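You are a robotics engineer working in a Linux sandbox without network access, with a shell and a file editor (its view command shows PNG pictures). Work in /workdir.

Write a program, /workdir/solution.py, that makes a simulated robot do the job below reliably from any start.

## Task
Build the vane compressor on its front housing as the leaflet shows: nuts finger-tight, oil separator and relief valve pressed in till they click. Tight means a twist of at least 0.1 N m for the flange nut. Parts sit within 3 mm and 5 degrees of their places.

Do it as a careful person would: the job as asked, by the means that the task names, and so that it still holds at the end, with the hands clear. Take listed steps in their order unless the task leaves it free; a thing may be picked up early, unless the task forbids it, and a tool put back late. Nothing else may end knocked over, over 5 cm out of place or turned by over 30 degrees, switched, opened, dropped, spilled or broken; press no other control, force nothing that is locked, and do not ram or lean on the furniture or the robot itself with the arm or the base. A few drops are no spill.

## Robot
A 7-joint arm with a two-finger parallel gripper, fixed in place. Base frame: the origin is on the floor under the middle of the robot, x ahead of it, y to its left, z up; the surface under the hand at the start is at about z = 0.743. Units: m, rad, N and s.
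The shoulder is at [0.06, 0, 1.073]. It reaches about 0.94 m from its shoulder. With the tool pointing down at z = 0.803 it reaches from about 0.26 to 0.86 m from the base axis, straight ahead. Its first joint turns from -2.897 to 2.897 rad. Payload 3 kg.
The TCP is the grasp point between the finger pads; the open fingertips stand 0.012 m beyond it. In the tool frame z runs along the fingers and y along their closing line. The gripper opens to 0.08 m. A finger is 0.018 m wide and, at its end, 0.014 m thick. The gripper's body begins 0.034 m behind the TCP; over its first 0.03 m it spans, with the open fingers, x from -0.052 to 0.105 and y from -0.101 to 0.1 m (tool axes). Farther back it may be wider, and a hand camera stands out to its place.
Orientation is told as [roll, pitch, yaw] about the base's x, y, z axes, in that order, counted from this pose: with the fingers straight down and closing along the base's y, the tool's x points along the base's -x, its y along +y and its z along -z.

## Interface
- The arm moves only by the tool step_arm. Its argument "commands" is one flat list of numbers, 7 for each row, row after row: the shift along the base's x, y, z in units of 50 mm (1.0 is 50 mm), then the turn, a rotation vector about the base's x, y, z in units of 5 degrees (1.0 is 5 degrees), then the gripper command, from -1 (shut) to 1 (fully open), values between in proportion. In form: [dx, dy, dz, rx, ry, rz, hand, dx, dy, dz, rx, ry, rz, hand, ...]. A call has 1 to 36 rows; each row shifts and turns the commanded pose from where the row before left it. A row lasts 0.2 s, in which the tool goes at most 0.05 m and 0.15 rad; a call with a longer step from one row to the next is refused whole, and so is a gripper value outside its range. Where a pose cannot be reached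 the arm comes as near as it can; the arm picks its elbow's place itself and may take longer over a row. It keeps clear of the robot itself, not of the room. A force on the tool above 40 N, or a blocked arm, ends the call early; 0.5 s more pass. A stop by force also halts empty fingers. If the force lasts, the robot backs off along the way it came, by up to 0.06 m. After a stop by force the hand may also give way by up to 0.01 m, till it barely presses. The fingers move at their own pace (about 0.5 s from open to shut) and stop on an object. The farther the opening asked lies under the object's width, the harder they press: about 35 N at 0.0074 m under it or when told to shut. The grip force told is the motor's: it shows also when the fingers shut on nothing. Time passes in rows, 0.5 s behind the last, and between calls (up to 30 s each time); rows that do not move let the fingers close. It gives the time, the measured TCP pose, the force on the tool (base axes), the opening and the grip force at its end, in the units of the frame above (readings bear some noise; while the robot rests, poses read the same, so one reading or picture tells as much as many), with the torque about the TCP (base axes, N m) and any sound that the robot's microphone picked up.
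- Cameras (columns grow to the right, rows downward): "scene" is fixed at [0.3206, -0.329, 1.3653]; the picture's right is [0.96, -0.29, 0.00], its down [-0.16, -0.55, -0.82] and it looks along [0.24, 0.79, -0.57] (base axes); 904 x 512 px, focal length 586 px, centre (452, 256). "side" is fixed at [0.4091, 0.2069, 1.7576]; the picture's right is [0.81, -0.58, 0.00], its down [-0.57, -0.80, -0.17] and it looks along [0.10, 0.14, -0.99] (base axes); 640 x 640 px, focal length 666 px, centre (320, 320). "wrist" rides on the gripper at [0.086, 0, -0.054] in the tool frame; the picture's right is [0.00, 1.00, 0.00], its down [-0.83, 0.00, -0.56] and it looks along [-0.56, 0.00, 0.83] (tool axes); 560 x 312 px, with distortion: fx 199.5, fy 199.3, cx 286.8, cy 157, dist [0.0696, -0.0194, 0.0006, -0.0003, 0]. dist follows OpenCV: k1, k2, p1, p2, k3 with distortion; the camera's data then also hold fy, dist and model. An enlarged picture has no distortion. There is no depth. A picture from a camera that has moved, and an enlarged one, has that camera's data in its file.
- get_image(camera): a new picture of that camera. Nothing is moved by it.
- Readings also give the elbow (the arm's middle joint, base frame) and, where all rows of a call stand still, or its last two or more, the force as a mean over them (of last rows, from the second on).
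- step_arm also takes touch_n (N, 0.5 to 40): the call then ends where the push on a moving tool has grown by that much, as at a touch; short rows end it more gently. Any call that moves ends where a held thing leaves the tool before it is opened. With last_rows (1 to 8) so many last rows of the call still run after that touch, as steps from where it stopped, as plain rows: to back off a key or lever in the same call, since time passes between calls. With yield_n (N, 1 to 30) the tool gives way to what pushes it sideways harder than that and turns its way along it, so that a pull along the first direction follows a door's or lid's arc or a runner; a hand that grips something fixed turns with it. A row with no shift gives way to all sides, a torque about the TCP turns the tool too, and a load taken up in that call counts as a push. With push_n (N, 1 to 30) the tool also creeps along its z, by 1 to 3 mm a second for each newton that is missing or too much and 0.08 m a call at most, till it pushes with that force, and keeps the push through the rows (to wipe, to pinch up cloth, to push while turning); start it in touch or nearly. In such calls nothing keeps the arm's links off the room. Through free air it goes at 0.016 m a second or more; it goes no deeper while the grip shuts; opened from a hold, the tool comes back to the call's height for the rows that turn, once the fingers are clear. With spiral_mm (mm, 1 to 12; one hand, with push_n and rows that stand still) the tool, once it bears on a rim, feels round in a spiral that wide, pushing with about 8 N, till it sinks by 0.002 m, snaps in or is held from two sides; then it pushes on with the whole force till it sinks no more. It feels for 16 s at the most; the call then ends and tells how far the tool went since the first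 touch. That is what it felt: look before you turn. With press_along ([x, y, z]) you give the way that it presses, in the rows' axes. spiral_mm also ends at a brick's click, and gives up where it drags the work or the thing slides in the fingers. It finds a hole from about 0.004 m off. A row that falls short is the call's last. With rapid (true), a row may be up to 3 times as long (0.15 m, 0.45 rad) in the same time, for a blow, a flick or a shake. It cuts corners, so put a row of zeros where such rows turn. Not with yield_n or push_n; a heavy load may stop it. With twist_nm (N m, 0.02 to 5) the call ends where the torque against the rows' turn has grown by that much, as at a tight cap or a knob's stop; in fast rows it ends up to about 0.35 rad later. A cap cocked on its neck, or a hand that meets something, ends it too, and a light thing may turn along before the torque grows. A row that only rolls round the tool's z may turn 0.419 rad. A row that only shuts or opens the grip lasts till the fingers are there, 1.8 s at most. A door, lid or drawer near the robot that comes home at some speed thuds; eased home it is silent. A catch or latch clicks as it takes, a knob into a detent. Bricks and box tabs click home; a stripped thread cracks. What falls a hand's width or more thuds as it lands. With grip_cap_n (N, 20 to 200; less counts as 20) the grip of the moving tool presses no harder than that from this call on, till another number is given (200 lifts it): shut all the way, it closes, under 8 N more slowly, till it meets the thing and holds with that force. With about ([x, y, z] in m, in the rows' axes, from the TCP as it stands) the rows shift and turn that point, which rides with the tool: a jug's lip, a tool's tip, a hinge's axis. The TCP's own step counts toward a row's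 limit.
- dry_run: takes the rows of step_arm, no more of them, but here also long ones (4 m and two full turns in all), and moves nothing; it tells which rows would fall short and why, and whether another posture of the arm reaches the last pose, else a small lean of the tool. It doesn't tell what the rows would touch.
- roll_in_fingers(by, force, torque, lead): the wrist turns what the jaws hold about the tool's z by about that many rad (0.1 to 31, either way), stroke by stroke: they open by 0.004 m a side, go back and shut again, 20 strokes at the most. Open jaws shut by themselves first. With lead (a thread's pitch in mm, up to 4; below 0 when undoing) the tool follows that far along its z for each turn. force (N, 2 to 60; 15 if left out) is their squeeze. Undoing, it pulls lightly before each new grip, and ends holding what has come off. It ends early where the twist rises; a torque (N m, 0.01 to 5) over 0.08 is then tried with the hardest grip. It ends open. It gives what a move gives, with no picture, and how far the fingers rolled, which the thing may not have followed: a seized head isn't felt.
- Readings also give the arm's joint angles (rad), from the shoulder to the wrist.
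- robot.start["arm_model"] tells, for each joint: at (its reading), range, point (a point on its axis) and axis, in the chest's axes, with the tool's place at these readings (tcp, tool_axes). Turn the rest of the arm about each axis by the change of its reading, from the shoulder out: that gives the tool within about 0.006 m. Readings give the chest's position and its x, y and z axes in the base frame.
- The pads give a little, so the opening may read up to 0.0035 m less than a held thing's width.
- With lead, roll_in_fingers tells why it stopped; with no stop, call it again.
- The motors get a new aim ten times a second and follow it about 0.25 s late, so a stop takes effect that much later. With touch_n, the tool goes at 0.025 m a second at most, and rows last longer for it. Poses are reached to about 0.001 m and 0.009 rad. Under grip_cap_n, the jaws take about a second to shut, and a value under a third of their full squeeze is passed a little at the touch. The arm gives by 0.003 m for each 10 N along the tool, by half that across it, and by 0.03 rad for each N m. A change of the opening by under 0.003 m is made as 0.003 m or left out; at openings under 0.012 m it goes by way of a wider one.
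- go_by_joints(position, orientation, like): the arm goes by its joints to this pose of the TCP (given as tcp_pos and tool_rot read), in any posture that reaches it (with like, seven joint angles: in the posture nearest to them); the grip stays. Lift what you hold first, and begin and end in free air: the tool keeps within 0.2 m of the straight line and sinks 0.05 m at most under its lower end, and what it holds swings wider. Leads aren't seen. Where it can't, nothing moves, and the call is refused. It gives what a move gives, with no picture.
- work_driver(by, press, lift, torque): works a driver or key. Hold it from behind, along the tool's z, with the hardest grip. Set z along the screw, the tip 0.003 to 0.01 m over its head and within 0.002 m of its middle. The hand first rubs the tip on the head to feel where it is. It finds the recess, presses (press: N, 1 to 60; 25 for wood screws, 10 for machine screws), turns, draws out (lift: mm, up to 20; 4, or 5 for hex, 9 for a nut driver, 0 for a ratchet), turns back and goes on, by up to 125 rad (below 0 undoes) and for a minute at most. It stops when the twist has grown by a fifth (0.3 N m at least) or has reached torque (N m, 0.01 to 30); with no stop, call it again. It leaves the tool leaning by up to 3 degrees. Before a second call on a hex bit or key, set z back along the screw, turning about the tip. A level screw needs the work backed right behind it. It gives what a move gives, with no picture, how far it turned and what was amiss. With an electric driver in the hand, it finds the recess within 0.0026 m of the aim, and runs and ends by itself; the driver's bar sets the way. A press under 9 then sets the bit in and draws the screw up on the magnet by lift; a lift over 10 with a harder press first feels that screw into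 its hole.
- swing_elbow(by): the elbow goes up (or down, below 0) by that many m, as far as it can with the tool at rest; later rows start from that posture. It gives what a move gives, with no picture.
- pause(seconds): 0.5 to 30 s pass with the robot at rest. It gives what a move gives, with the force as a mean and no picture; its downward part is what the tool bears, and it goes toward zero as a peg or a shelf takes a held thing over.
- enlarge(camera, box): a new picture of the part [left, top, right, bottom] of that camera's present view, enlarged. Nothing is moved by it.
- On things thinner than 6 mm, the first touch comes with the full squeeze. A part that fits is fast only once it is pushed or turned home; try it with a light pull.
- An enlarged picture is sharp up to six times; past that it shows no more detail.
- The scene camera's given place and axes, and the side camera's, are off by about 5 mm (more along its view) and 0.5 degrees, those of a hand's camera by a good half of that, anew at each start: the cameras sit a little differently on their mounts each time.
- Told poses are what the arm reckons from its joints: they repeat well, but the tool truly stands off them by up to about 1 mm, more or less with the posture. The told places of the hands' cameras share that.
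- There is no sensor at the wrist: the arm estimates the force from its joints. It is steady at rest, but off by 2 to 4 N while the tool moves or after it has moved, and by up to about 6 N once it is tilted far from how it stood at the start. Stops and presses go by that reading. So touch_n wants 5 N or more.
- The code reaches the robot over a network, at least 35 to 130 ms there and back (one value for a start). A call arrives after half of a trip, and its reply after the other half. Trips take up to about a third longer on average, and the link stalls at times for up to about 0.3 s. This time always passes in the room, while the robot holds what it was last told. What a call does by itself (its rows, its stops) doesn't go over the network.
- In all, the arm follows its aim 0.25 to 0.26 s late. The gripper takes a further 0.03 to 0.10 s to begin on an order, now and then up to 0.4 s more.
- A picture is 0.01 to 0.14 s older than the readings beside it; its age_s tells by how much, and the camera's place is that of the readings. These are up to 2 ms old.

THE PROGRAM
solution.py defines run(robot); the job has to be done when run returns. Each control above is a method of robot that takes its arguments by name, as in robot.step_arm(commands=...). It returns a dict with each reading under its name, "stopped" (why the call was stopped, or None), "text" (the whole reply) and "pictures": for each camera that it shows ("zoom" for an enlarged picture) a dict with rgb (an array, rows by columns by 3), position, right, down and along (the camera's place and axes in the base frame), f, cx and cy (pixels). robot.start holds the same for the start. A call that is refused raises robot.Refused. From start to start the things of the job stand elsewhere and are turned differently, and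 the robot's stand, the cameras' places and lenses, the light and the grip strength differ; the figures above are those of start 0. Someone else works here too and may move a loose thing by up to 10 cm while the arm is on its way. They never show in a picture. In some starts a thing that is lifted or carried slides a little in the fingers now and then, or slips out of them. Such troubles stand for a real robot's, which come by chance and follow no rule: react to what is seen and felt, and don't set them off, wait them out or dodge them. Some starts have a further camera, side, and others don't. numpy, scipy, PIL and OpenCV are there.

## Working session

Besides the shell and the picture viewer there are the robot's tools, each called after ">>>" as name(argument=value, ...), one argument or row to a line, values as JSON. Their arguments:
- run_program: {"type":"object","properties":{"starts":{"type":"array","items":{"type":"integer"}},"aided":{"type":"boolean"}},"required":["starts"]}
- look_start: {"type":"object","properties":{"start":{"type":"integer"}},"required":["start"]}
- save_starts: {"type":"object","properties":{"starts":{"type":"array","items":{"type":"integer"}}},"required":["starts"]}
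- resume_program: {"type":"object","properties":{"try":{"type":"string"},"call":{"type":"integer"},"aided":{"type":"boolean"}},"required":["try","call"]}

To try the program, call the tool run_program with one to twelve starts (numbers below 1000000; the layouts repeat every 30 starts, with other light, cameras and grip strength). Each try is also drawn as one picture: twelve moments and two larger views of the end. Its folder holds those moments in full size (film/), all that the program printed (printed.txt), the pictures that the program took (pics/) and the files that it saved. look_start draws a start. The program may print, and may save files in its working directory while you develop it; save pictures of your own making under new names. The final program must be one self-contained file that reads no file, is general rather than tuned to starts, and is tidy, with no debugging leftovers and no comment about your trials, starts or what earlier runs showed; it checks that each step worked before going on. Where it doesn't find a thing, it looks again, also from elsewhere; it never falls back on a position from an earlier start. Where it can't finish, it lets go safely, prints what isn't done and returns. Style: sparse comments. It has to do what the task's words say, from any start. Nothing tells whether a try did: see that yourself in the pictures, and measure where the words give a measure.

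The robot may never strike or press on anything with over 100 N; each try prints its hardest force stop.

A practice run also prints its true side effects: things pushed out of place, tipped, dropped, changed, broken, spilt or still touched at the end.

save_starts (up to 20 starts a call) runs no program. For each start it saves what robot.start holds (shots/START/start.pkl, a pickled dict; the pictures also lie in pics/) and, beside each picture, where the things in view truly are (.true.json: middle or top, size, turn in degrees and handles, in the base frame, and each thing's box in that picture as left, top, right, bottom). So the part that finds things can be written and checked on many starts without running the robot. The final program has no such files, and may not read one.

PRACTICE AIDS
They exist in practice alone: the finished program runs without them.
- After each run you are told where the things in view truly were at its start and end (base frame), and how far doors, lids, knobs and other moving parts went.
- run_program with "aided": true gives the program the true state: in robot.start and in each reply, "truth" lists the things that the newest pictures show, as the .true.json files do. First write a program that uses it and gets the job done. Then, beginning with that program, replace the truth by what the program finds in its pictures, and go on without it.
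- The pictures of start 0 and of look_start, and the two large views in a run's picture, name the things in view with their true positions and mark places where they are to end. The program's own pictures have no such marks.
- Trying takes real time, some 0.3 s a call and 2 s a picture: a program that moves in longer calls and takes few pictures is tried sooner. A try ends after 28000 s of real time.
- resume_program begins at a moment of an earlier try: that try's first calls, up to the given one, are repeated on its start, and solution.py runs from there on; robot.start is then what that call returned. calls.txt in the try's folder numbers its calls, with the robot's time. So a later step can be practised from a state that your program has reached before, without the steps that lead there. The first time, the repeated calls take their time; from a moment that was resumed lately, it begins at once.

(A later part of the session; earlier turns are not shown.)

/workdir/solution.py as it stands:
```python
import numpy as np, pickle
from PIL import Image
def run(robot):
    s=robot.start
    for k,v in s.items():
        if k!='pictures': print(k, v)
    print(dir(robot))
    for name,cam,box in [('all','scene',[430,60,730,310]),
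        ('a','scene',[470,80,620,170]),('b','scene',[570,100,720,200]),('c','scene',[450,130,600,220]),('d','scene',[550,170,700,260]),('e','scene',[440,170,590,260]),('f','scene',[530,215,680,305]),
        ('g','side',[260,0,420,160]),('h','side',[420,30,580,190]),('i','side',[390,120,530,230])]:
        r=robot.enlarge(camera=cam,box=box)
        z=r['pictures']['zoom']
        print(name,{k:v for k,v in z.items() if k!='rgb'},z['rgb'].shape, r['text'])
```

View /workdir/runs/001_start0/pics/001_zoom.png

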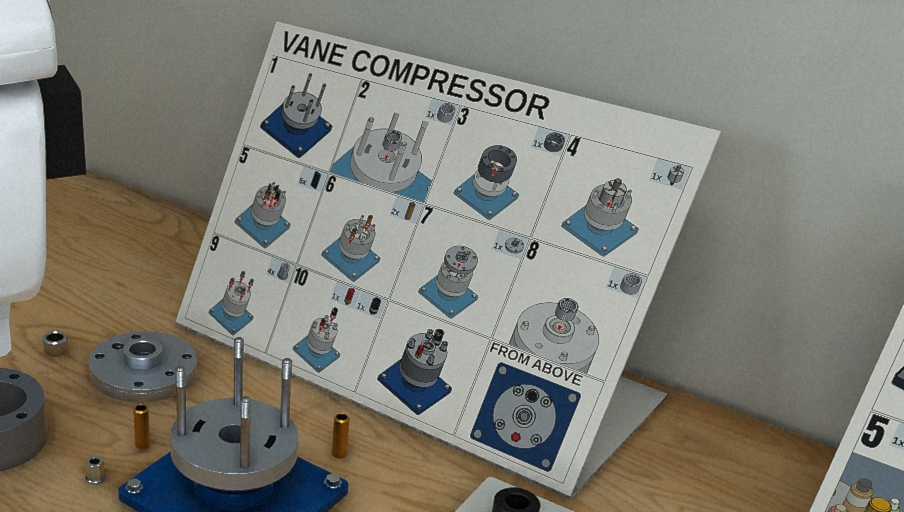

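View /workdir/runs/001_start0/pics/002_zoom.png

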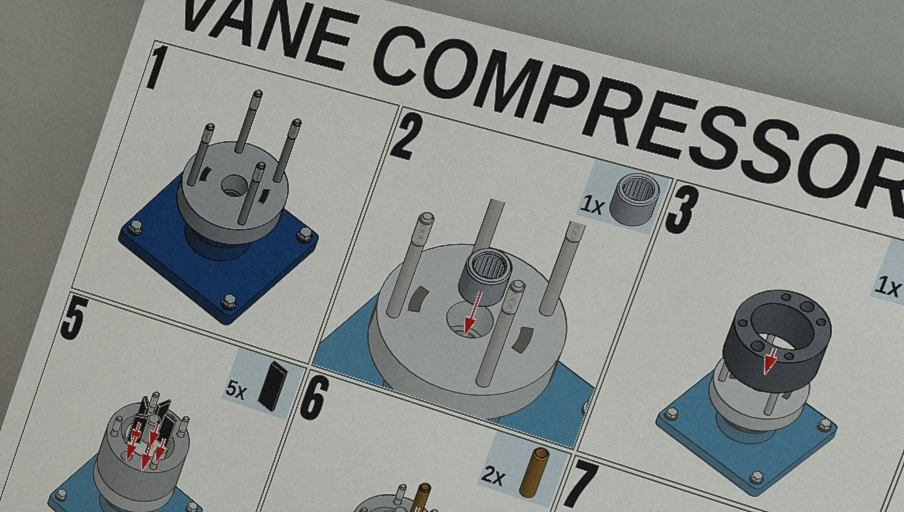

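View /workdir/runs/001_start0/pics/003_zoom.png

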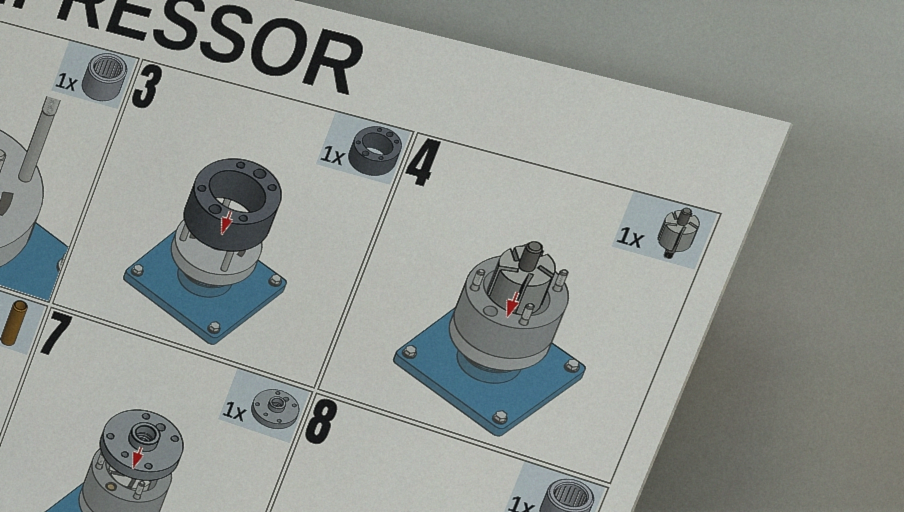

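View /workdir/runs/001_start0/pics/004_zoom.png

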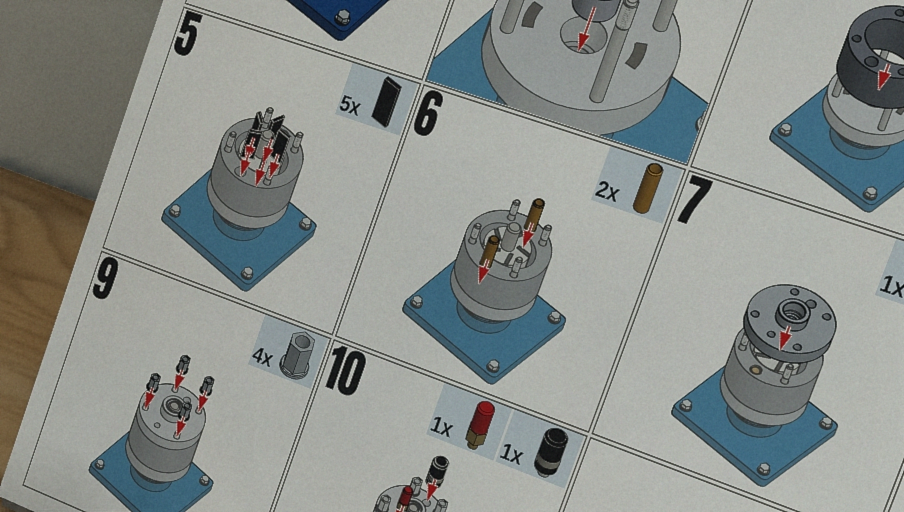

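View /workdir/runs/001_start0/pics/005_zoom.png

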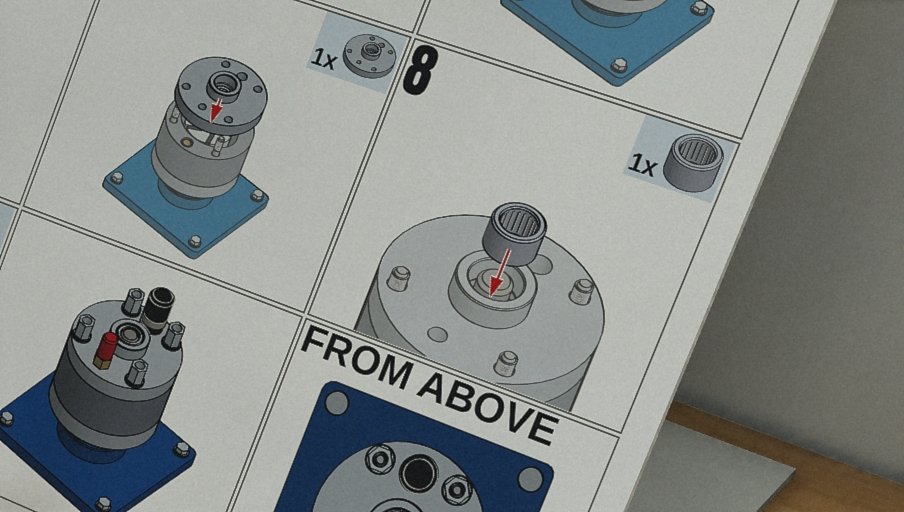

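View /workdir/runs/001_start0/pics/006_zoom.png

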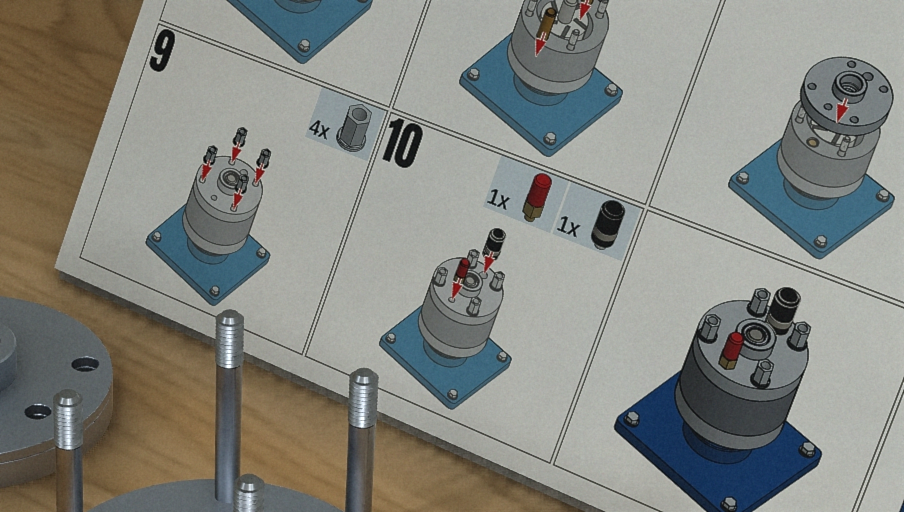

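View /workdir/runs/001_start0/pics/007_zoom.png

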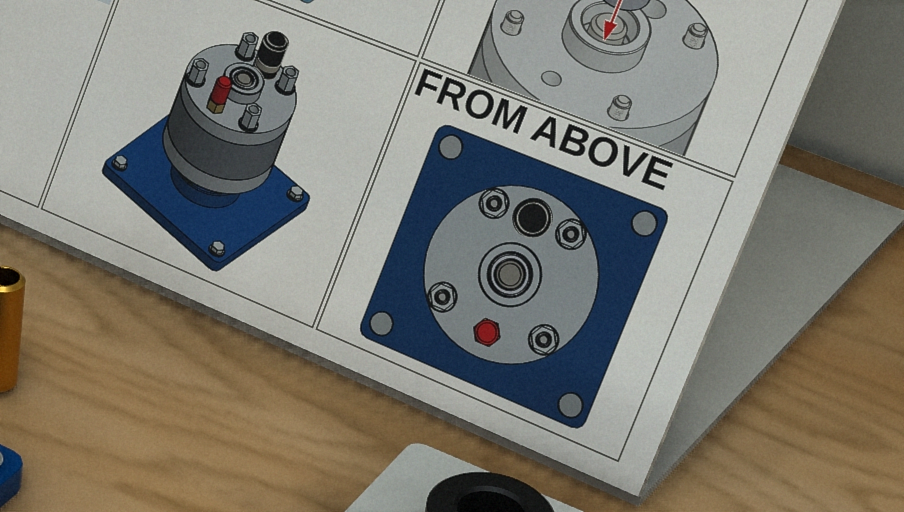

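```bash
cd /workdir; mkdir -p dev; cat > dev/mont.py <<'E'
import sys, cv2, numpy as np
def mont(files, cols, out, w=None):
    ims=[cv2.imread(f) if isinstance(f,str) else f for f in files]
    ims=[i for i in ims if i is not None]
    if w: ims=[cv2.resize(i,(w,int(i.shape[0]*w/i.shape[1])),interpolation=cv2.INTER_AREA) for i in ims]
    H=max(i.shape[0] for i in ims); W=max(i.shape[1] for i in ims)
    rows=(len(ims)+cols-1)//cols
    M=np.zeros((rows*H,cols*W,3),np.uint8)
    for k,i in enumerate(ims):
        M[k//cols*H:k//cols*H+i.shape[0],k%cols*W:k%cols*W+i.shape[1]]=i
    cv2.imwrite(out,M)
if __name__=='__main__':
    mont(sys.argv[4:],int(sys.argv[2]),sys.argv[1],int(sys.argv[3]) or None)
E
python3 dev/mont.py /tmp/a.png 2 0 shots/{1,2,3,4,5,6}/pics/000_scene.png;  python3 dev/mont.py /tmp/b.png 2 0 shots/{7,8,9,10,11,12,13,14}/pics/000_scene.png
python3 - <<'E'
import json,pickle,numpy as np
for s in range(15):
    d=pickle.load(open(f'shots/{s}/start.pkl','rb'))
    print(s,d['tcp_pos'],d['tool_rot'],d['joint angles'],d['chest position'],list(d['pictures']))
    for c in d['pictures']:
        p=d['pictures'][c]; print('   ',c,p['position'],p['along'],p['f'],p['rgb'].shape, p.get('cx'),p.get('cy'),p.get('dist'))
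    T={}
    for c in d['pictures']:
        for t in json.load(open(f'shots/{s}/pics/000_{c}.true.json'))['things']:
            T[(t['name'],tuple(t['centre']))]=t
    from collections import Counter
    print('   ',dict(Counter((t['name'],tuple(t['size'])) for t in T.values())))
    r=[np.hypot(*t['centre'][:2]) for t in T.values()]
    print('    r',min(r),max(r),'z',min(t['foot_top_z'][0] for t in T.values()))
E
```

```text
0 [0.3591, 0.1444, 1.1094] [0.0, 0.0, 0.0] [0.412, -0.717, 0.031, 2.625, 0.023, 1.236, 0.429] [-0.0002, 0.0, 1.073] ['scene', 'wrist', 'side']
    scene [ 0.3206 -0.329   1.3653] [ 0.236   0.7858 -0.5717] 586.5 (512, 904, 3) 452.0 256.0 None
    wrist [0.2744 0.1439 1.165 ] [ 5.618e-01  6.000e-04 -8.273e-01] 199.5 (312, 560, 3) 286.8 157.0 [ 0.0696 -0.0194  0.0006 -0.0003  0.    ]
    side [0.4091 0.2069 1.7576] [ 0.0978  0.1371 -0.9857] 666.3 (640, 640, 3) 320.0 320.0 None
    {('needle bearing', (0.024, 0.024, 0.016)): 2, ('oval cylinder', (0.1, 0.1, 0.04)): 1, ('slotted rotor', (0.055, 0.055, 0.104)): 1, ('vane', (0.016, 0.004, 0.039)): 5, ('valve sleeve', (0.013, 0.012, 0.039)): 2, ('end plate', (0.1, 0.1, 0.026)): 1, ('flange nut', (0.017, 0.017, 0.018)): 4}
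    r 0.5011077728393364 0.7992552783685573 z 0.743
1 [0.4344, -0.067, 1.0418] [0.0, 0.0, 0.0] [-0.15, -0.483, -0.026, 2.635, -0.014, 0.99, -0.166] [-0.0002, -0.0002, 1.073] ['scene', 'wrist', 'side']
    scene [-0.0263 -0.5417  1.4417] [ 0.6662  0.4259 -0.6123] 650.6 (512, 904, 3) 452.0 256.0 None
    wrist [ 0.3497 -0.0675  1.0973] [ 5.622e-01  6.000e-04 -8.270e-01] 199.5 (312, 560, 3) 286.8 157.0 [ 0.0696 -0.0194  0.0006 -0.0003  0.    ]
    side [0.719  0.1    1.7473] [-0.1958 -0.2891 -0.9371] 654.8 (640, 640, 3) 320.0 320.0 None
    {('needle bearing', (0.024, 0.024, 0.016)): 2, ('oval cylinder', (0.1, 0.1, 0.04)): 1, ('slotted rotor', (0.055, 0.055, 0.104)): 1, ('vane', (0.016, 0.004, 0.039)): 5, ('valve sleeve', (0.013, 0.012, 0.039)): 2, ('end plate', (0.1, 0.1, 0.026)): 1, ('flange nut', (0.017, 0.017, 0.018)): 4}
    r 0.41429578805486306 0.8307803560508638 z 0.75
2 [0.3928, 0.1187, 1.1225] [0.002, 0.0, 0.0] [0.314, -0.648, 0.024, 2.546, 0.016, 1.244, 0.328] [0.0001, 0.0001, 1.0731] ['scene', 'wrist', 'side']
    scene [ 0.2963 -0.7237  1.4494] [ 0.3141  0.7333 -0.6031] 646.2 (512, 904, 3) 452.0 256.0 None
    wrist [0.3078 0.1181 1.1775] [ 0.562   0.0012 -0.8271] 199.5 (312, 560, 3) 286.8 157.0 [ 0.0696 -0.0194  0.0006 -0.0003  0.    ]
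    side [ 0.2727 -0.1369  1.7769] [ 0.3915  0.1135 -0.9132] 719.7 (640, 640, 3) 320.0 320.0 None
    {('needle bearing', (0.024, 0.024, 0.016)): 2, ('oval cylinder', (0.1, 0.1, 0.04)): 1, ('slotted rotor', (0.055, 0.055, 0.104)): 1, ('vane', (0.016, 0.004, 0.039)): 5, ('valve sleeve', (0.013, 0.012, 0.039)): 2, ('end plate', (0.1, 0.1, 0.026)): 1, ('flange nut', (0.017, 0.017, 0.018)): 4}
    r 0.47038388577841395 0.9266822540655454 z 0.73
3 [0.3928, 0.2135, 1.1069] [0.0, 0.0, 0.0] [0.559, -0.496, 0.01, 2.475, 0.005, 1.164, 0.565] [0.0001, 0.0001, 1.073] ['scene', 'wrist', 'side']
    scene [-0.1065  0.64    1.6247] [ 0.5608 -0.1014 -0.8217] 606.3 (512, 904, 3) 452.0 256.0 None
    wrist [0.308  0.2133 1.1622] [ 5.624e-01  4.000e-04 -8.269e-01] 199.5 (312, 560, 3) 286.8 157.0 [ 0.0696 -0.0194  0.0006 -0.0003  0.    ]
    side [0.4898 0.638  1.8123] [-0.0909 -0.0976 -0.9911] 696.2 (640, 640, 3) 320.0 320.0 None
    {('needle bearing', (0.024, 0.024, 0.016)): 2, ('oval cylinder', (0.1, 0.1, 0.04)): 1, ('slotted rotor', (0.055, 0.055, 0.104)): 1, ('vane', (0.016, 0.004, 0.039)): 5, ('valve sleeve', (0.013, 0.012, 0.039)): 2, ('end plate', (0.1, 0.1, 0.026)): 1, ('flange nut', (0.017, 0.017, 0.018)): 4}
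    r 0.5575419266745775 0.8546373499912112 z 0.748
4 [0.46, -0.1409, 1.1377] [0.0, 0.0, 0.0] [-0.314, -0.419, -0.021, 2.332, -0.009, 1.23, -0.332] [-0.0, 0.0001, 1.0731] ['scene', 'wrist', 'side']
    scene [-0.0204  0.4936  1.5678] [ 0.5905 -0.3384 -0.7327] 661.8 (512, 904, 3) 452.0 256.0 None
    wrist [ 0.3753 -0.1414  1.1929] [ 5.627e-01  6.000e-04 -8.267e-01] 199.5 (312, 560, 3) 286.8 157.0 [ 0.0696 -0.0194  0.0006 -0.0003  0.    ]
    side [0.3872 0.0338 1.8005] [ 0.1518  0.1794 -0.972 ] 701.8 (640, 640, 3) 320.0 320.0 None
    {('needle bearing', (0.024, 0.024, 0.016)): 2, ('oval cylinder', (0.1, 0.1, 0.04)): 1, ('slotted rotor', (0.055, 0.055, 0.104)): 1, ('vane', (0.016, 0.004, 0.039)): 5, ('valve sleeve', (0.013, 0.012, 0.039)): 2, ('end plate', (0.1, 0.1, 0.026)): 1, ('flange nut', (0.017, 0.017, 0.018)): 4}
    r 0.3892813892289227 0.7695615634892377 z 0.746
5 [0.4564, -0.0028, 1.1055] [0.0, -0.002, 0.001] [-0.014, -0.494, 0.007, 2.477, 0.003, 1.157, -0.012] [0.0, 0.0, 1.0731] ['scene', 'wrist', 'side']
    scene [ 0.6457 -0.3851  1.5115] [-0.063   0.6585 -0.7499] 625.7 (512, 904, 3) 452.0 256.0 None
    wrist [ 0.3715 -0.0034  1.1604] [ 5.633e-01 -1.000e-04 -8.262e-01] 199.5 (312, 560, 3) 286.8 157.0 [ 0.0696 -0.0194  0.0006 -0.0003  0.    ]
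    side [0.2568 0.2194 1.7611] [ 0.3338  0.0191 -0.9425] 693.4 (640, 640, 3) 320.0 320.0 None
    {('needle bearing', (0.024, 0.024, 0.016)): 2, ('oval cylinder', (0.1, 0.1, 0.04)): 1, ('slotted rotor', (0.055, 0.055, 0.104)): 1, ('vane', (0.016, 0.004, 0.039)): 5, ('valve sleeve', (0.013, 0.012, 0.039)): 2, ('end plate', (0.1, 0.1, 0.026)): 1, ('flange nut', (0.017, 0.017, 0.018)): 4}
    r 0.5353596921696664 0.9114954744813603 z 0.734
6 [0.4969, -0.1307, 1.0765] [0.0, 0.0, 0.0] [-0.019, -0.286, -0.257, 2.358, -0.082, 1.063, -0.225] [-0.0001, 0.0001, 1.0729] ['scene', 'wrist', 'side']
    scene [0.3435 0.4511 1.6407] [ 0.2196 -0.4884 -0.8445] 674.4 (512, 904, 3) 452.0 256.0 None
    wrist [ 0.4123 -0.131   1.1317] [ 5.627e-01 -1.000e-04 -8.266e-01] 199.5 (312, 560, 3) 286.8 157.0 [ 0.0696 -0.0194  0.0006 -0.0003  0.    ]
    side [0.7634 0.1027 2.1254] [-0.1402 -0.0759 -0.9872] 879.2 (640, 640, 3) 320.0 320.0 None
    {('needle bearing', (0.024, 0.024, 0.016)): 2, ('oval cylinder', (0.1, 0.1, 0.04)): 1, ('slotted rotor', (0.055, 0.055, 0.104)): 1, ('vane', (0.016, 0.004, 0.039)): 5, ('valve sleeve', (0.013, 0.012, 0.039)): 2, ('end plate', (0.1, 0.1, 0.026)): 1, ('flange nut', (0.017, 0.017, 0.018)): 4}
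    r 0.40673578647569236 0.7811440328134115 z 0.738
7 [0.2658, 0.4803, 1.1077] [0.0, 0.0, 0.0] [1.143, -0.101, 0.023, 2.091, 0.002, 1.152, 1.164] [-0.0, 0.0, 1.0729] ['scene', 'wrist', 'side']
    scene [ 0.4698 -0.2354  1.3743] [-0.0313  0.8245 -0.5649] 632.2 (512, 904, 3) 452.0 256.0 None
    wrist [0.1811 0.4801 1.1628] [ 5.611e-01  4.000e-04 -8.277e-01] 199.5 (312, 560, 3) 286.8 157.0 [ 0.0696 -0.0194  0.0006 -0.0003  0.    ]
    side [0.2676 0.3421 1.778 ] [ 0.139   0.1682 -0.9759] 582.1 (640, 640, 3) 320.0 320.0 None
    {('needle bearing', (0.024, 0.024, 0.016)): 2, ('oval cylinder', (0.1, 0.1, 0.04)): 1, ('slotted rotor', (0.055, 0.055, 0.104)): 1, ('vane', (0.016, 0.004, 0.039)): 5, ('valve sleeve', (0.013, 0.012, 0.039)): 2, ('end plate', (0.1, 0.1, 0.026)): 1, ('flange nut', (0.017, 0.017, 0.018)): 4}
    r 0.47779702803596424 0.8520105633147983 z 0.746
8 [0.4204, 0.2295, 1.0412] [0.0, 0.0, 0.0] [0.564, -0.328, 0.003, 2.503, 0.002, 0.965, 0.567] [-0.0001, -0.0001, 1.0731] ['scene', 'wrist', 'side']
    scene [ 0.8455 -0.2641  1.4221] [-0.3439  0.698  -0.6282] 578.6 (512, 904, 3) 452.0 256.0 None
    wrist [0.3356 0.2294 1.0964] [ 5.627e-01  6.000e-04 -8.267e-01] 199.5 (312, 560, 3) 286.8 157.0 [ 0.0696 -0.0194  0.0006 -0.0003  0.    ]
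    side [0.2207 0.3499 1.7699] [ 0.249   0.084  -0.9649] 728.9 (640, 640, 3) 320.0 320.0 None
    {('needle bearing', (0.024, 0.024, 0.016)): 2, ('oval cylinder', (0.1, 0.1, 0.04)): 1, ('slotted rotor', (0.055, 0.055, 0.104)): 1, ('vane', (0.016, 0.004, 0.039)): 5, ('valve sleeve', (0.013, 0.012, 0.039)): 2, ('end plate', (0.1, 0.1, 0.026)): 1, ('flange nut', (0.017, 0.017, 0.018)): 4}
    r 0.5313774552989616 0.8814629884459131 z 0.74
9 [0.2772, 0.4611, 1.0461] [0.0, 0.0, 0.0] [1.101, -0.086, 0.03, 2.238, 0.003, 0.988, 1.129] [-0.0002, 0.0, 1.073] ['scene', 'wrist', 'side']
    scene [ 0.6438 -0.0416  1.542 ] [-0.1521  0.5944 -0.7896] 565.8 (512, 904, 3) 452.0 256.0 None
    wrist [0.1923 0.4605 1.1012] [ 5.625e-01  5.000e-04 -8.269e-01] 199.5 (312, 560, 3) 286.8 157.0 [ 0.0696 -0.0194  0.0006 -0.0003  0.    ]
    side [0.3122 0.4186 1.7548] [ 0.2721  0.047  -0.9611] 646.7 (640, 640, 3) 320.0 320.0 None
    {('needle bearing', (0.024, 0.024, 0.016)): 2, ('oval cylinder', (0.1, 0.1, 0.04)): 1, ('slotted rotor', (0.055, 0.055, 0.104)): 1, ('vane', (0.016, 0.004, 0.039)): 5, ('valve sleeve', (0.013, 0.012, 0.039)): 2, ('end plate', (0.1, 0.1, 0.026)): 1, ('flange nut', (0.017, 0.017, 0.018)): 4}
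    r 0.560244589442861 0.9029828348313161 z 0.736
10 [0.2784, -0.4033, 1.126] [0.0, 0.0, 0.0] [-1.038, -0.307, -0.033, 2.258, -0.01, 1.19, -1.065] [-0.0001, 0.0001, 1.073] ['scene', 'wrist', 'side']
    scene [0.3073 0.4225 1.6099] [ 0.2493 -0.5478 -0.7986] 648.6 (512, 904, 3) 452.0 256.0 None
    wrist [ 0.1935 -0.4032  1.1811] [ 0.5627  0.0013 -0.8266] 199.5 (312, 560, 3) 286.8 157.0 [ 0.0696 -0.0194  0.0006 -0.0003  0.    ]
    side [ 0.3231 -0.1561  1.8051] [ 0.2531  0.0432 -0.9665] 790.0 (640, 640, 3) 320.0 320.0 None
    {('needle bearing', (0.024, 0.024, 0.016)): 2, ('oval cylinder', (0.1, 0.1, 0.04)): 1, ('slotted rotor', (0.055, 0.055, 0.104)): 1, ('vane', (0.016, 0.004, 0.039)): 5, ('valve sleeve', (0.013, 0.012, 0.039)): 2, ('end plate', (0.1, 0.1, 0.026)): 1, ('flange nut', (0.017, 0.017, 0.018)): 4}
    r 0.4664343469342711 0.8185505482253372 z 0.736
11 [0.4416, 0.3186, 1.1067] [0.0, 0.0, 0.001] [0.693, -0.178, 0.003, 2.178, 0.0, 1.141, 0.695] [0.0, 0.0, 1.0731] ['scene', 'wrist', 'side']
    scene [ 0.6735 -0.3041  1.4984] [-0.1234  0.6882 -0.715 ] 594.5 (512, 904, 3) 452.0 256.0 None
    wrist [0.3568 0.318  1.1617] [ 5.616e-01  3.000e-04 -8.274e-01] 199.5 (312, 560, 3) 286.8 157.0 [ 0.0696 -0.0194  0.0006 -0.0003  0.    ]
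    side [0.5463 0.4672 1.7578] [ 0.0704 -0.1769 -0.9817] 792.8 (640, 640, 3) 320.0 320.0 None
    {('needle bearing', (0.024, 0.024, 0.016)): 2, ('oval cylinder', (0.1, 0.1, 0.04)): 1, ('slotted rotor', (0.055, 0.055, 0.104)): 1, ('vane', (0.016, 0.004, 0.039)): 5, ('valve sleeve', (0.013, 0.012, 0.039)): 2, ('end plate', (0.1, 0.1, 0.026)): 1, ('flange nut', (0.017, 0.017, 0.018)): 4}
    r 0.595912745290785 0.8806565732452123 z 0.738
12 [0.1958, 0.3222, 1.0477] [0.0, 0.0, 0.0] [1.155, -0.6, 0.016, 2.709, 0.01, 1.033, 1.162] [-0.0002, 0.0002, 1.0728] ['scene', 'wrist', 'side']
    scene [ 0.472  -0.1934  1.4499] [-0.0243  0.7757 -0.6306] 660.6 (512, 904, 3) 452.0 256.0 None
    wrist [0.1112 0.3215 1.1028] [ 0.5622 -0.0019 -0.827 ] 199.5 (312, 560, 3) 286.8 157.0 [ 0.0696 -0.0194  0.0006 -0.0003  0.    ]
    side [0.1668 0.2762 1.7229] [ 0.3412  0.1938 -0.9198] 710.4 (640, 640, 3) 320.0 320.0 None
    {('needle bearing', (0.024, 0.024, 0.016)): 2, ('oval cylinder', (0.1, 0.1, 0.04)): 1, ('slotted rotor', (0.055, 0.055, 0.104)): 1, ('vane', (0.016, 0.004, 0.039)): 5, ('valve sleeve', (0.013, 0.012, 0.039)): 2, ('end plate', (0.1, 0.1, 0.026)): 1, ('flange nut', (0.017, 0.017, 0.018)): 4}
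    r 0.5904345857078496 0.8773625248436361 z 0.733
13 [0.3986, 0.0957, 1.1279] [0.0, 0.0, 0.002] [0.241, -0.654, 0.028, 2.536, 0.017, 1.26, 0.257] [0.0001, -0.0001, 1.0732] ['scene', 'wrist', 'side']
    scene [ 0.2212 -0.4978  1.4497] [ 0.3143  0.7222 -0.6162] 700.2 (512, 904, 3) 452.0 256.0 None
    wrist [0.3141 0.0954 1.1832] [ 0.5623  0.001  -0.8269] 199.5 (312, 560, 3) 286.8 157.0 [ 0.0696 -0.0194  0.0006 -0.0003  0.    ]
    side [0.4005 0.3021 1.7723] [ 0.1825 -0.0749 -0.9803] 513.2 (640, 640, 3) 320.0 320.0 None
    {('needle bearing', (0.024, 0.024, 0.016)): 2, ('oval cylinder', (0.1, 0.1, 0.04)): 1, ('slotted rotor', (0.055, 0.055, 0.104)): 1, ('vane', (0.016, 0.004, 0.039)): 5, ('valve sleeve', (0.013, 0.012, 0.039)): 2, ('end plate', (0.1, 0.1, 0.026)): 1, ('flange nut', (0.017, 0.017, 0.018)): 4}
    r 0.45949211092248365 0.8502811299799614 z 0.737
14 [0.4581, -0.0318, 1.0828] [0.0, 0.0, 0.0] [-0.038, -0.464, -0.038, 2.512, -0.019, 1.094, -0.065] [-0.0001, -0.0, 1.0729] ['scene', 'wrist', 'side']
    scene [ 0.2418 -0.5771  1.5243] [ 0.424   0.5269 -0.7366] 636.7 (512, 904, 3) 452.0 256.0 None
    wrist [ 0.3735 -0.0323  1.1379] [ 0.5631  0.0009 -0.8264] 199.5 (312, 560, 3) 286.8 157.0 [ 0.0696 -0.0194  0.0006 -0.0003  0.    ]
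    side [ 0.6628 -0.1962  1.7802] [-0.0807  0.0857 -0.9931] 704.6 (640, 640, 3) 320.0 320.0 None
    {('needle bearing', (0.024, 0.024, 0.016)): 2, ('oval cylinder', (0.1, 0.1, 0.04)): 1, ('slotted rotor', (0.055, 0.055, 0.104)): 1, ('vane', (0.016, 0.004, 0.039)): 5, ('valve sleeve', (0.013, 0.012, 0.039)): 2, ('end plate', (0.1, 0.1, 0.026)): 1, ('flange nut', (0.017, 0.017, 0.018)): 4}
    r 0.43583941997024545 0.8225211243487914 z 0.745
```

View /tmp/a.png

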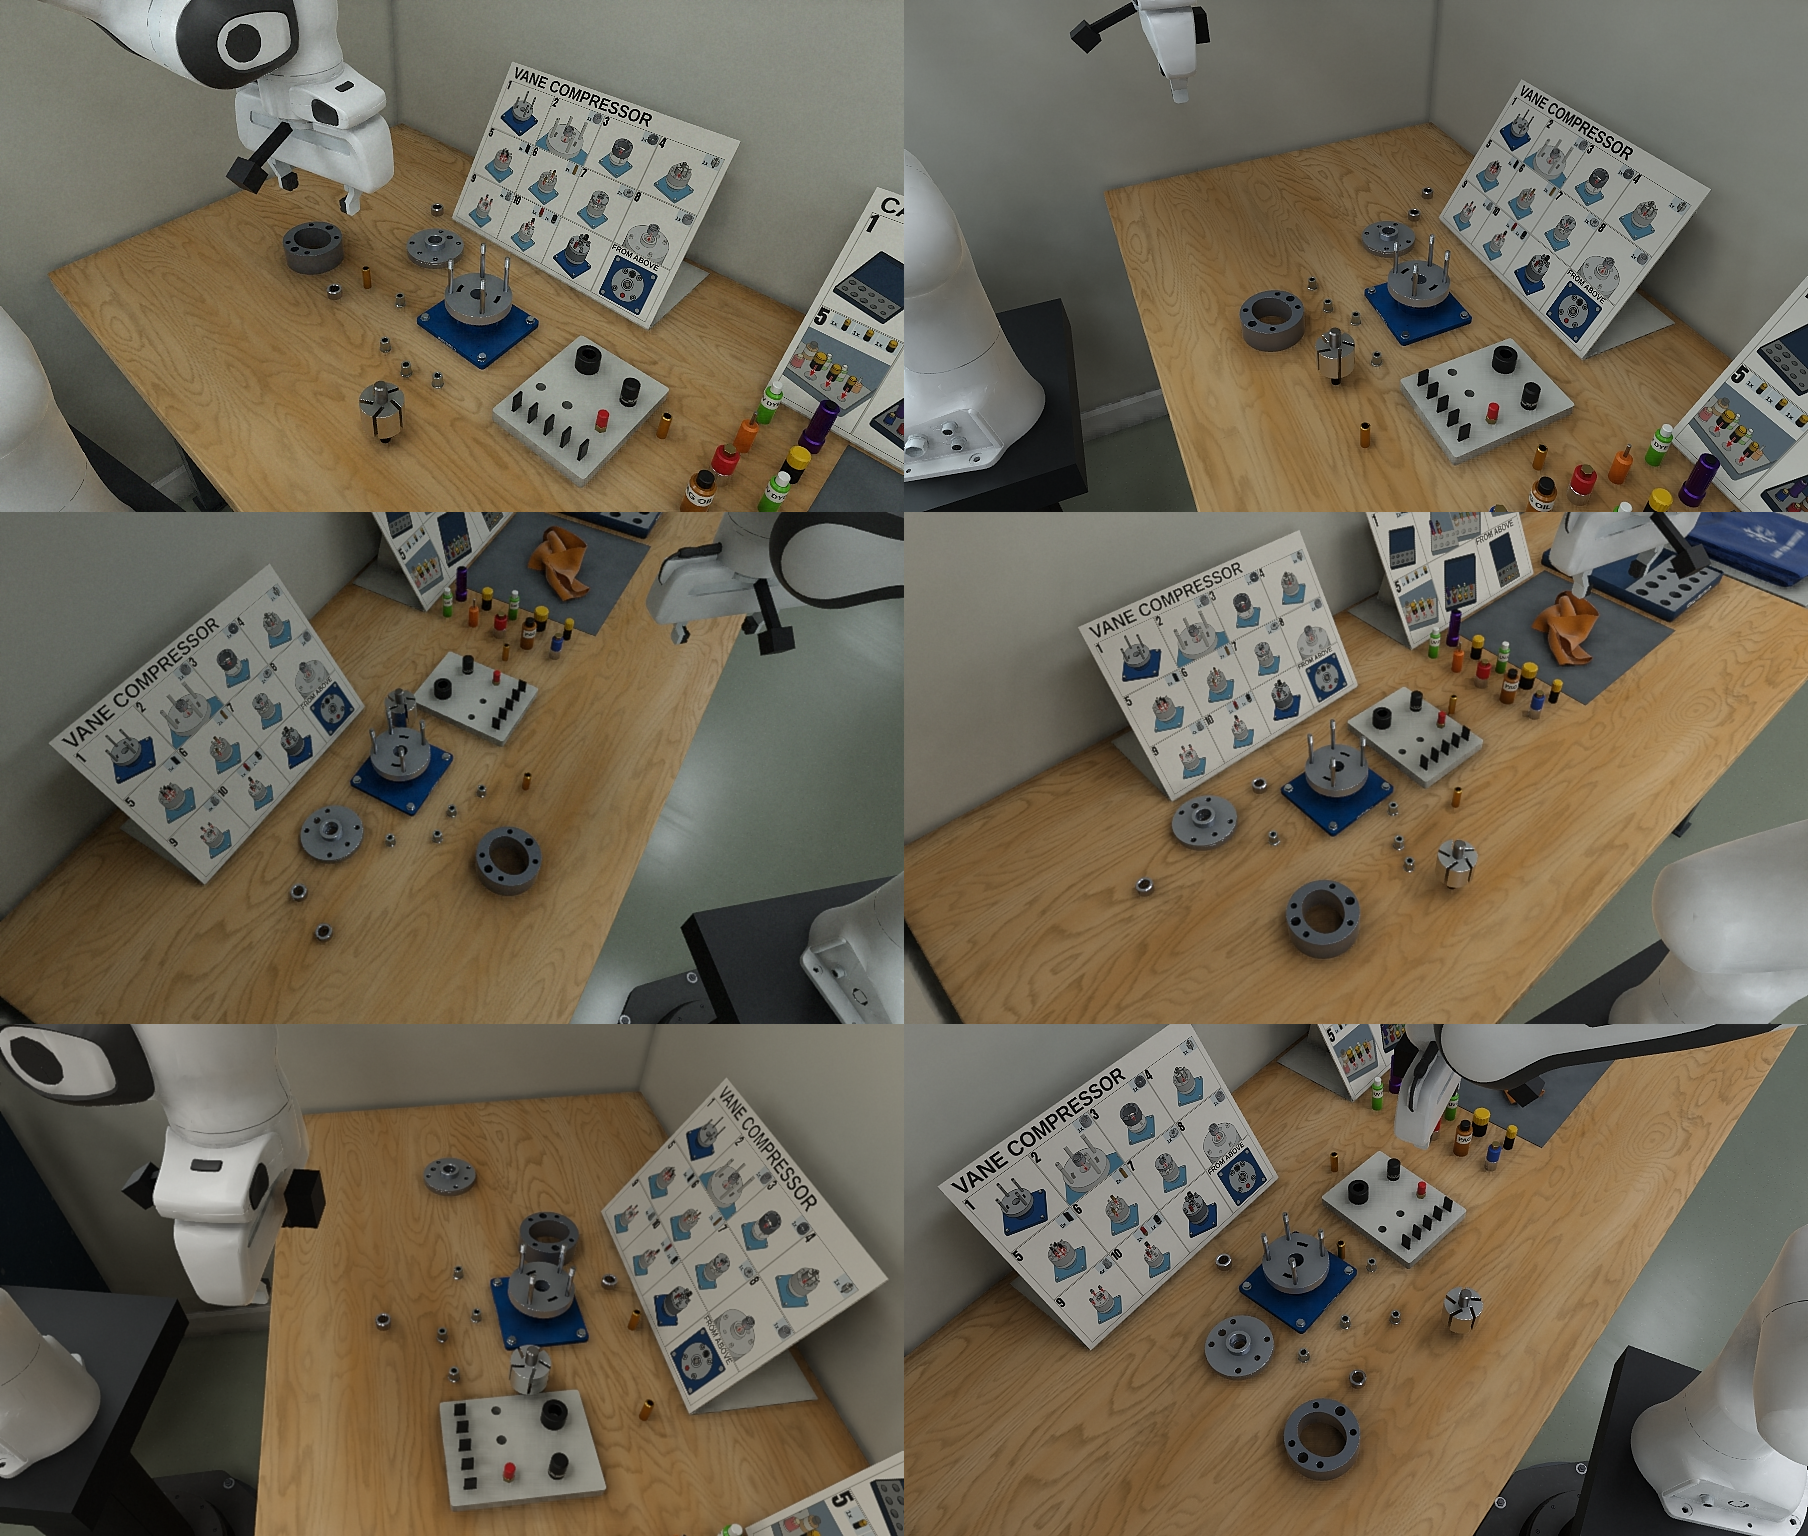

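View /tmp/b.png

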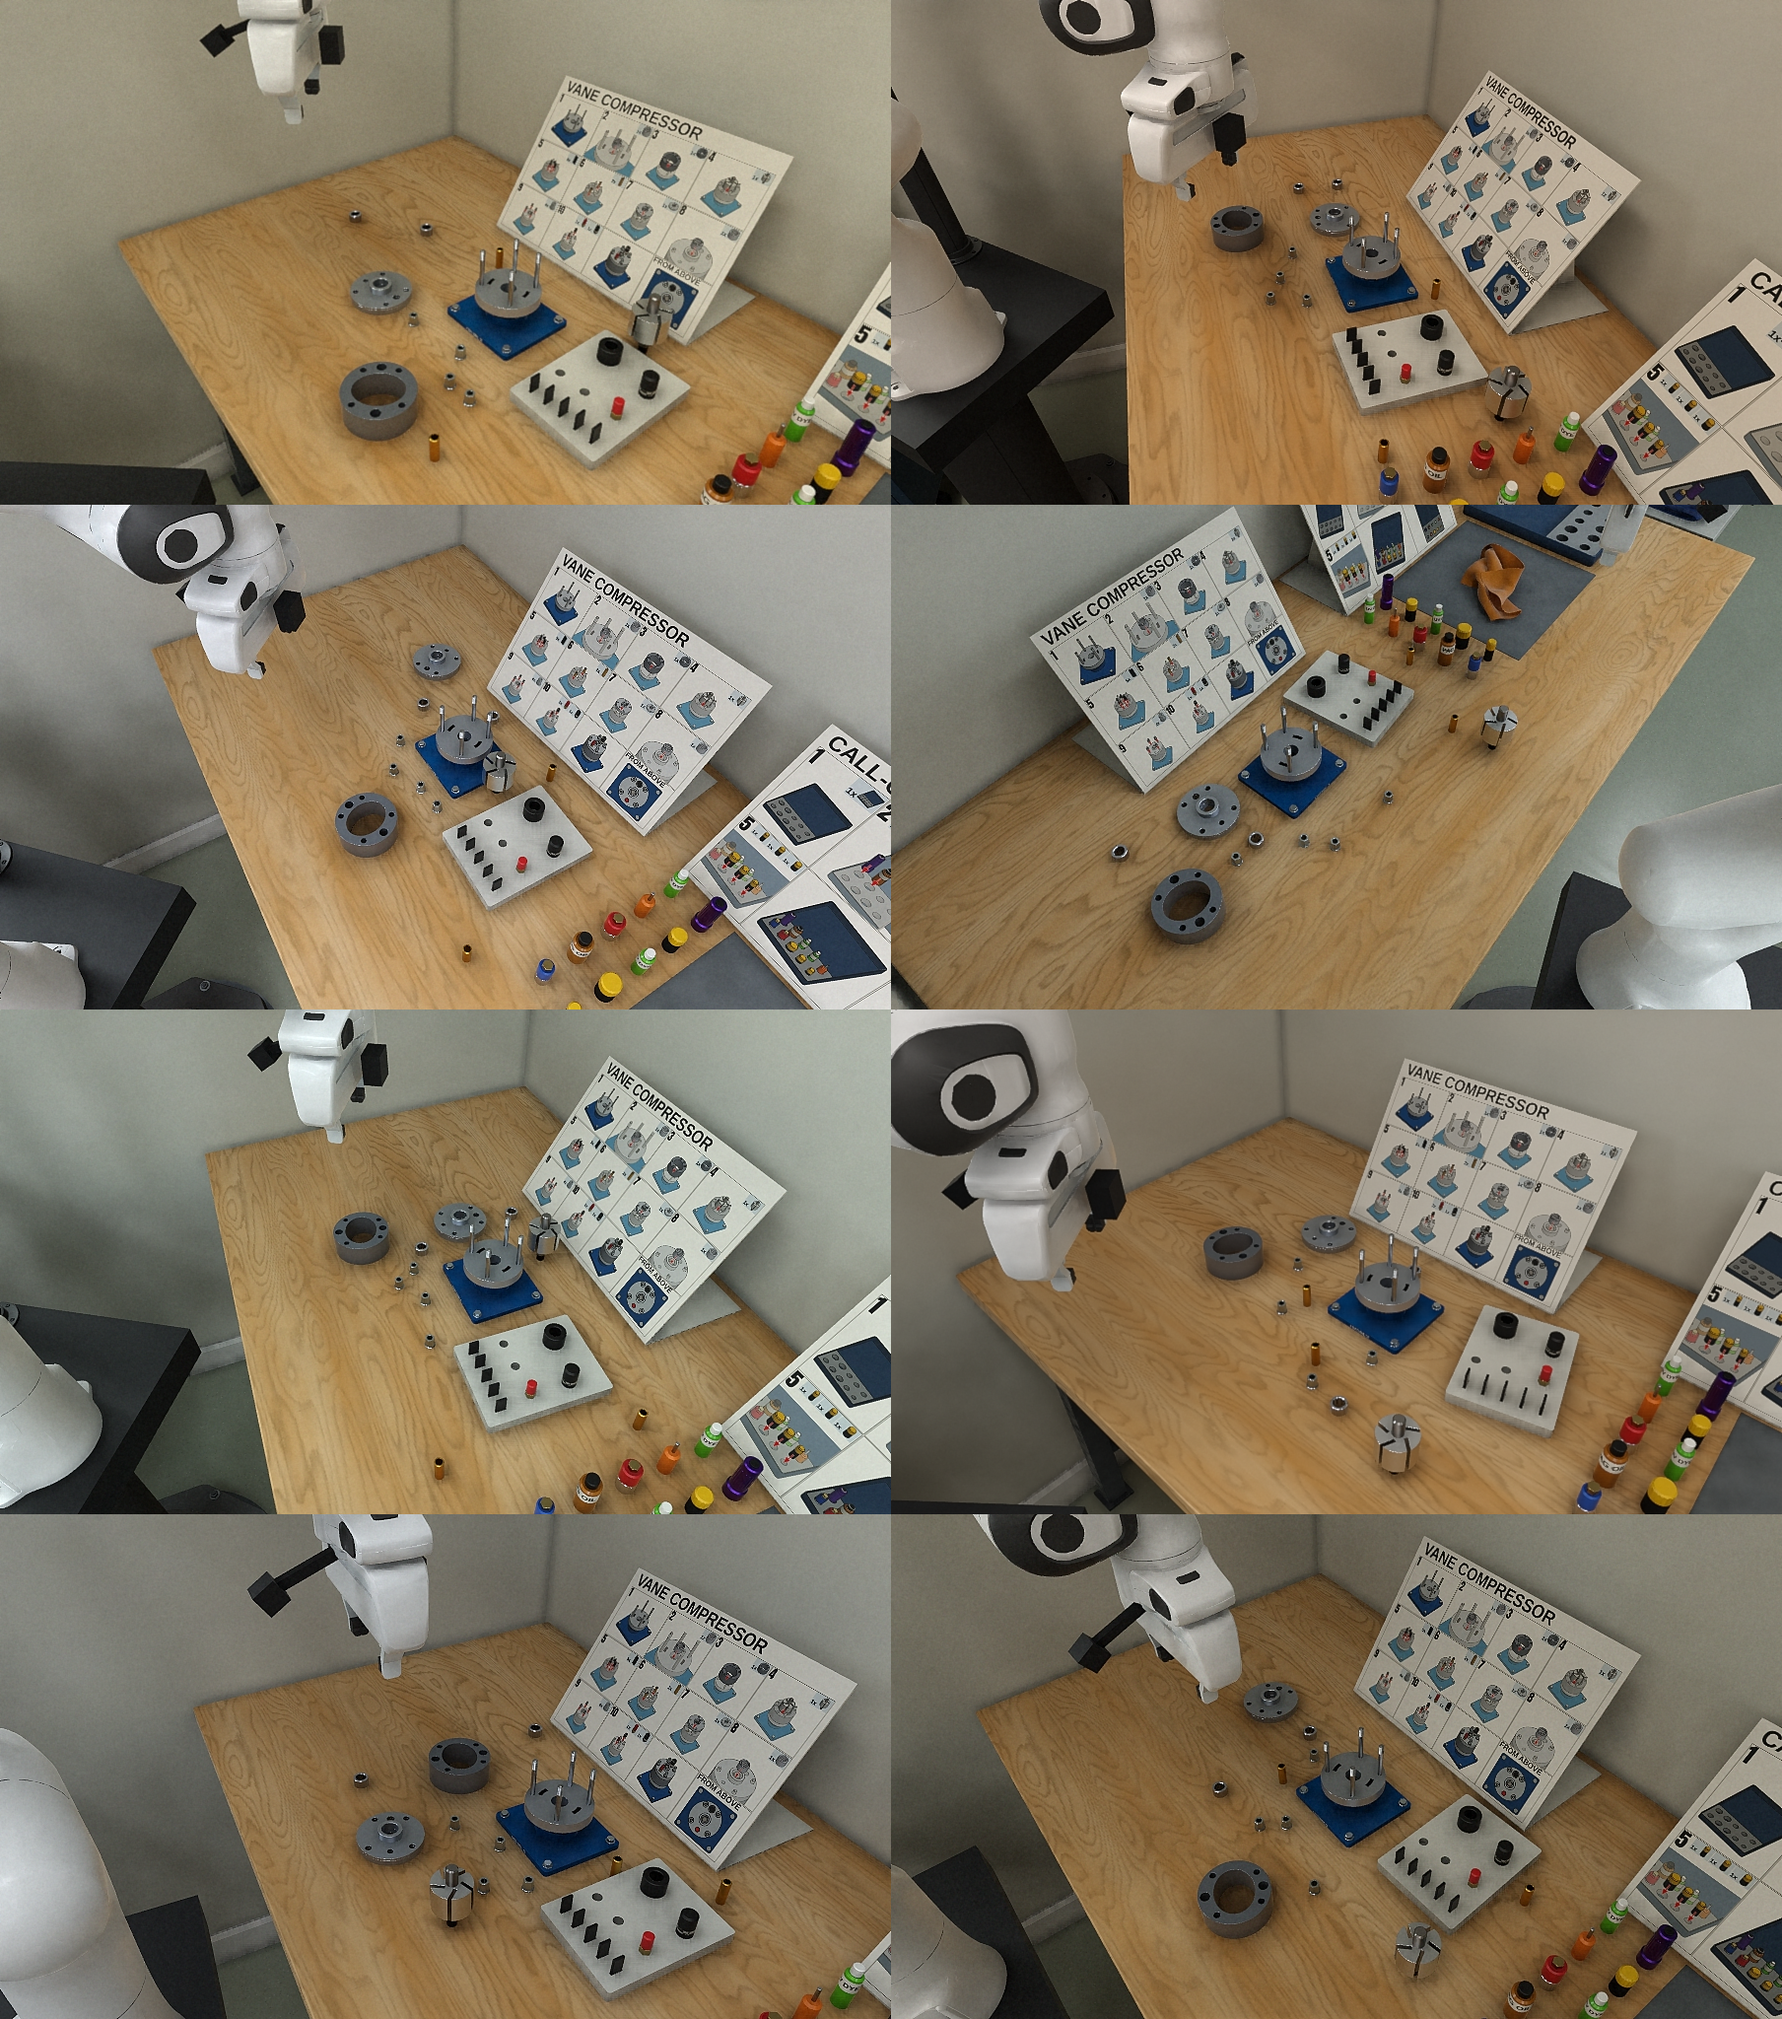

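```bash
cd /workdir; cat > dev/x0.py <<'E'
import numpy as np, pickle
from scipy.spatial.transform import Rotation as Rot
R0=np.diag([-1.,1,-1])
def rz(a): return Rot.from_euler('z',a).as_matrix()
class Arm:
    def __init__(s,robot):
        s.robot=robot; s.r=robot.start; s.hand=1.0
    @property
    def p(s): return np.array(s.r['tcp_pos'])
    @property
    def R(s): return Rot.from_euler('xyz',s.r['tool_rot']).as_matrix()@R0
    def go(s,p,R=None,hand=None,v=0.04,w=0.13,still=1,**k):
        if hand is not None: s.hand=hand
        R=s.R if R is None else R
        d=np.array(p)-s.p; rv=Rot.from_matrix(R@s.R.T).as_rotvec()
        n=int(max(1,np.ceil(np.linalg.norm(d)/v),np.ceil(np.linalg.norm(rv)/w)))
        rows=[list(d/n/0.05)+list(np.degrees(rv)/n/5)+[s.hand]]*n+[[0]*6+[s.hand]]*still
        while rows:
            s.r=s.robot.step_arm(commands=[float(x) for r in rows[:36] for x in r],**k); rows=rows[36:]
            if s.r['stopped']: print('STOP',s.r['stopped']); break
        print('go err',np.round((s.p-p)*1e3,2),np.round(Rot.from_matrix(R@s.R.T).as_rotvec(),4),s.r['t'],s.r['ft_force'],list(s.r.get('pictures',{})))
        return s.r
    def zoom(s,P,rad,tag=''):
        c=s.p+s.R@np.array([0.085,0,-0.055]); a=s.R@np.array([-0.562,0,0.827]); r=s.R@np.array([0,1,0.]); d=s.R@np.array([-0.827,0,-0.562])
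        q=np.array(P)-c; z=q@a; x,y=q@r/z,q@d/z; r2=x*x+y*y; k=1+0.0696*r2-0.0194*r2*r2
        u,v=286.8+199.5*x*k,157+199.3*y*k; h=max(26,rad/z*199.5); w=h*560/312
        box=[int(max(0,u-w)),int(max(0,v-h)),int(min(560,u+w)),int(min(312,v+h))]
        o=s.robot.enlarge(camera='wrist',box=box); z=o['pictures']['zoom']
        print('zoom',tag,box,z['f'],z['cx'],z['cy'],list(o))
        return z
E
cat dev/x0.py > solution.py; cat >> solution.py <<'E'
def run(robot):
    a=Arm(robot)
    T=0.743
    things={'housing':([0.578,0.395,T+0.07],0.075,0.13),'cyl':([0.39,0.524,T+0.03],0.06,0.07),'plate':([0.543,0.584,T+0.015],0.06,0.07),'bearing':([0.283,0.574,T+0.008],0.02,0.06),'nut':([0.415,0.365,T+0.009],0.02,0.06),
       'rotor':([0.495,0.078,T+0.06],0.06,0.09),'vane':([0.663,0.171,T+0.03],0.03,0.06),'tray':([0.72,0.21,T+0.03],0.1,0.1)}
    for n,(P,rad,h) in things.items():
        P=np.array(P)
        az=np.arctan2(P[1],P[0])
        a.go([a.p[0],a.p[1],T+0.22])
        for i,dy in enumerate([0,-1.0,1.0]):
            R=rz(az+dy)@R0
            if i==0:
                a.go([P[0],P[1],T+0.22],R)
                a.go(P+[0,0,h]-R[:,0]*0.045,R)
                print(a.r['text'])
                a.zoom(P,rad,n)
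            a.go(P+[0,0,h],R)
            if i==0: robot.get_image(camera='wrist')
            a.zoom(P,rad,n)
E
```

```text
(no output)
```

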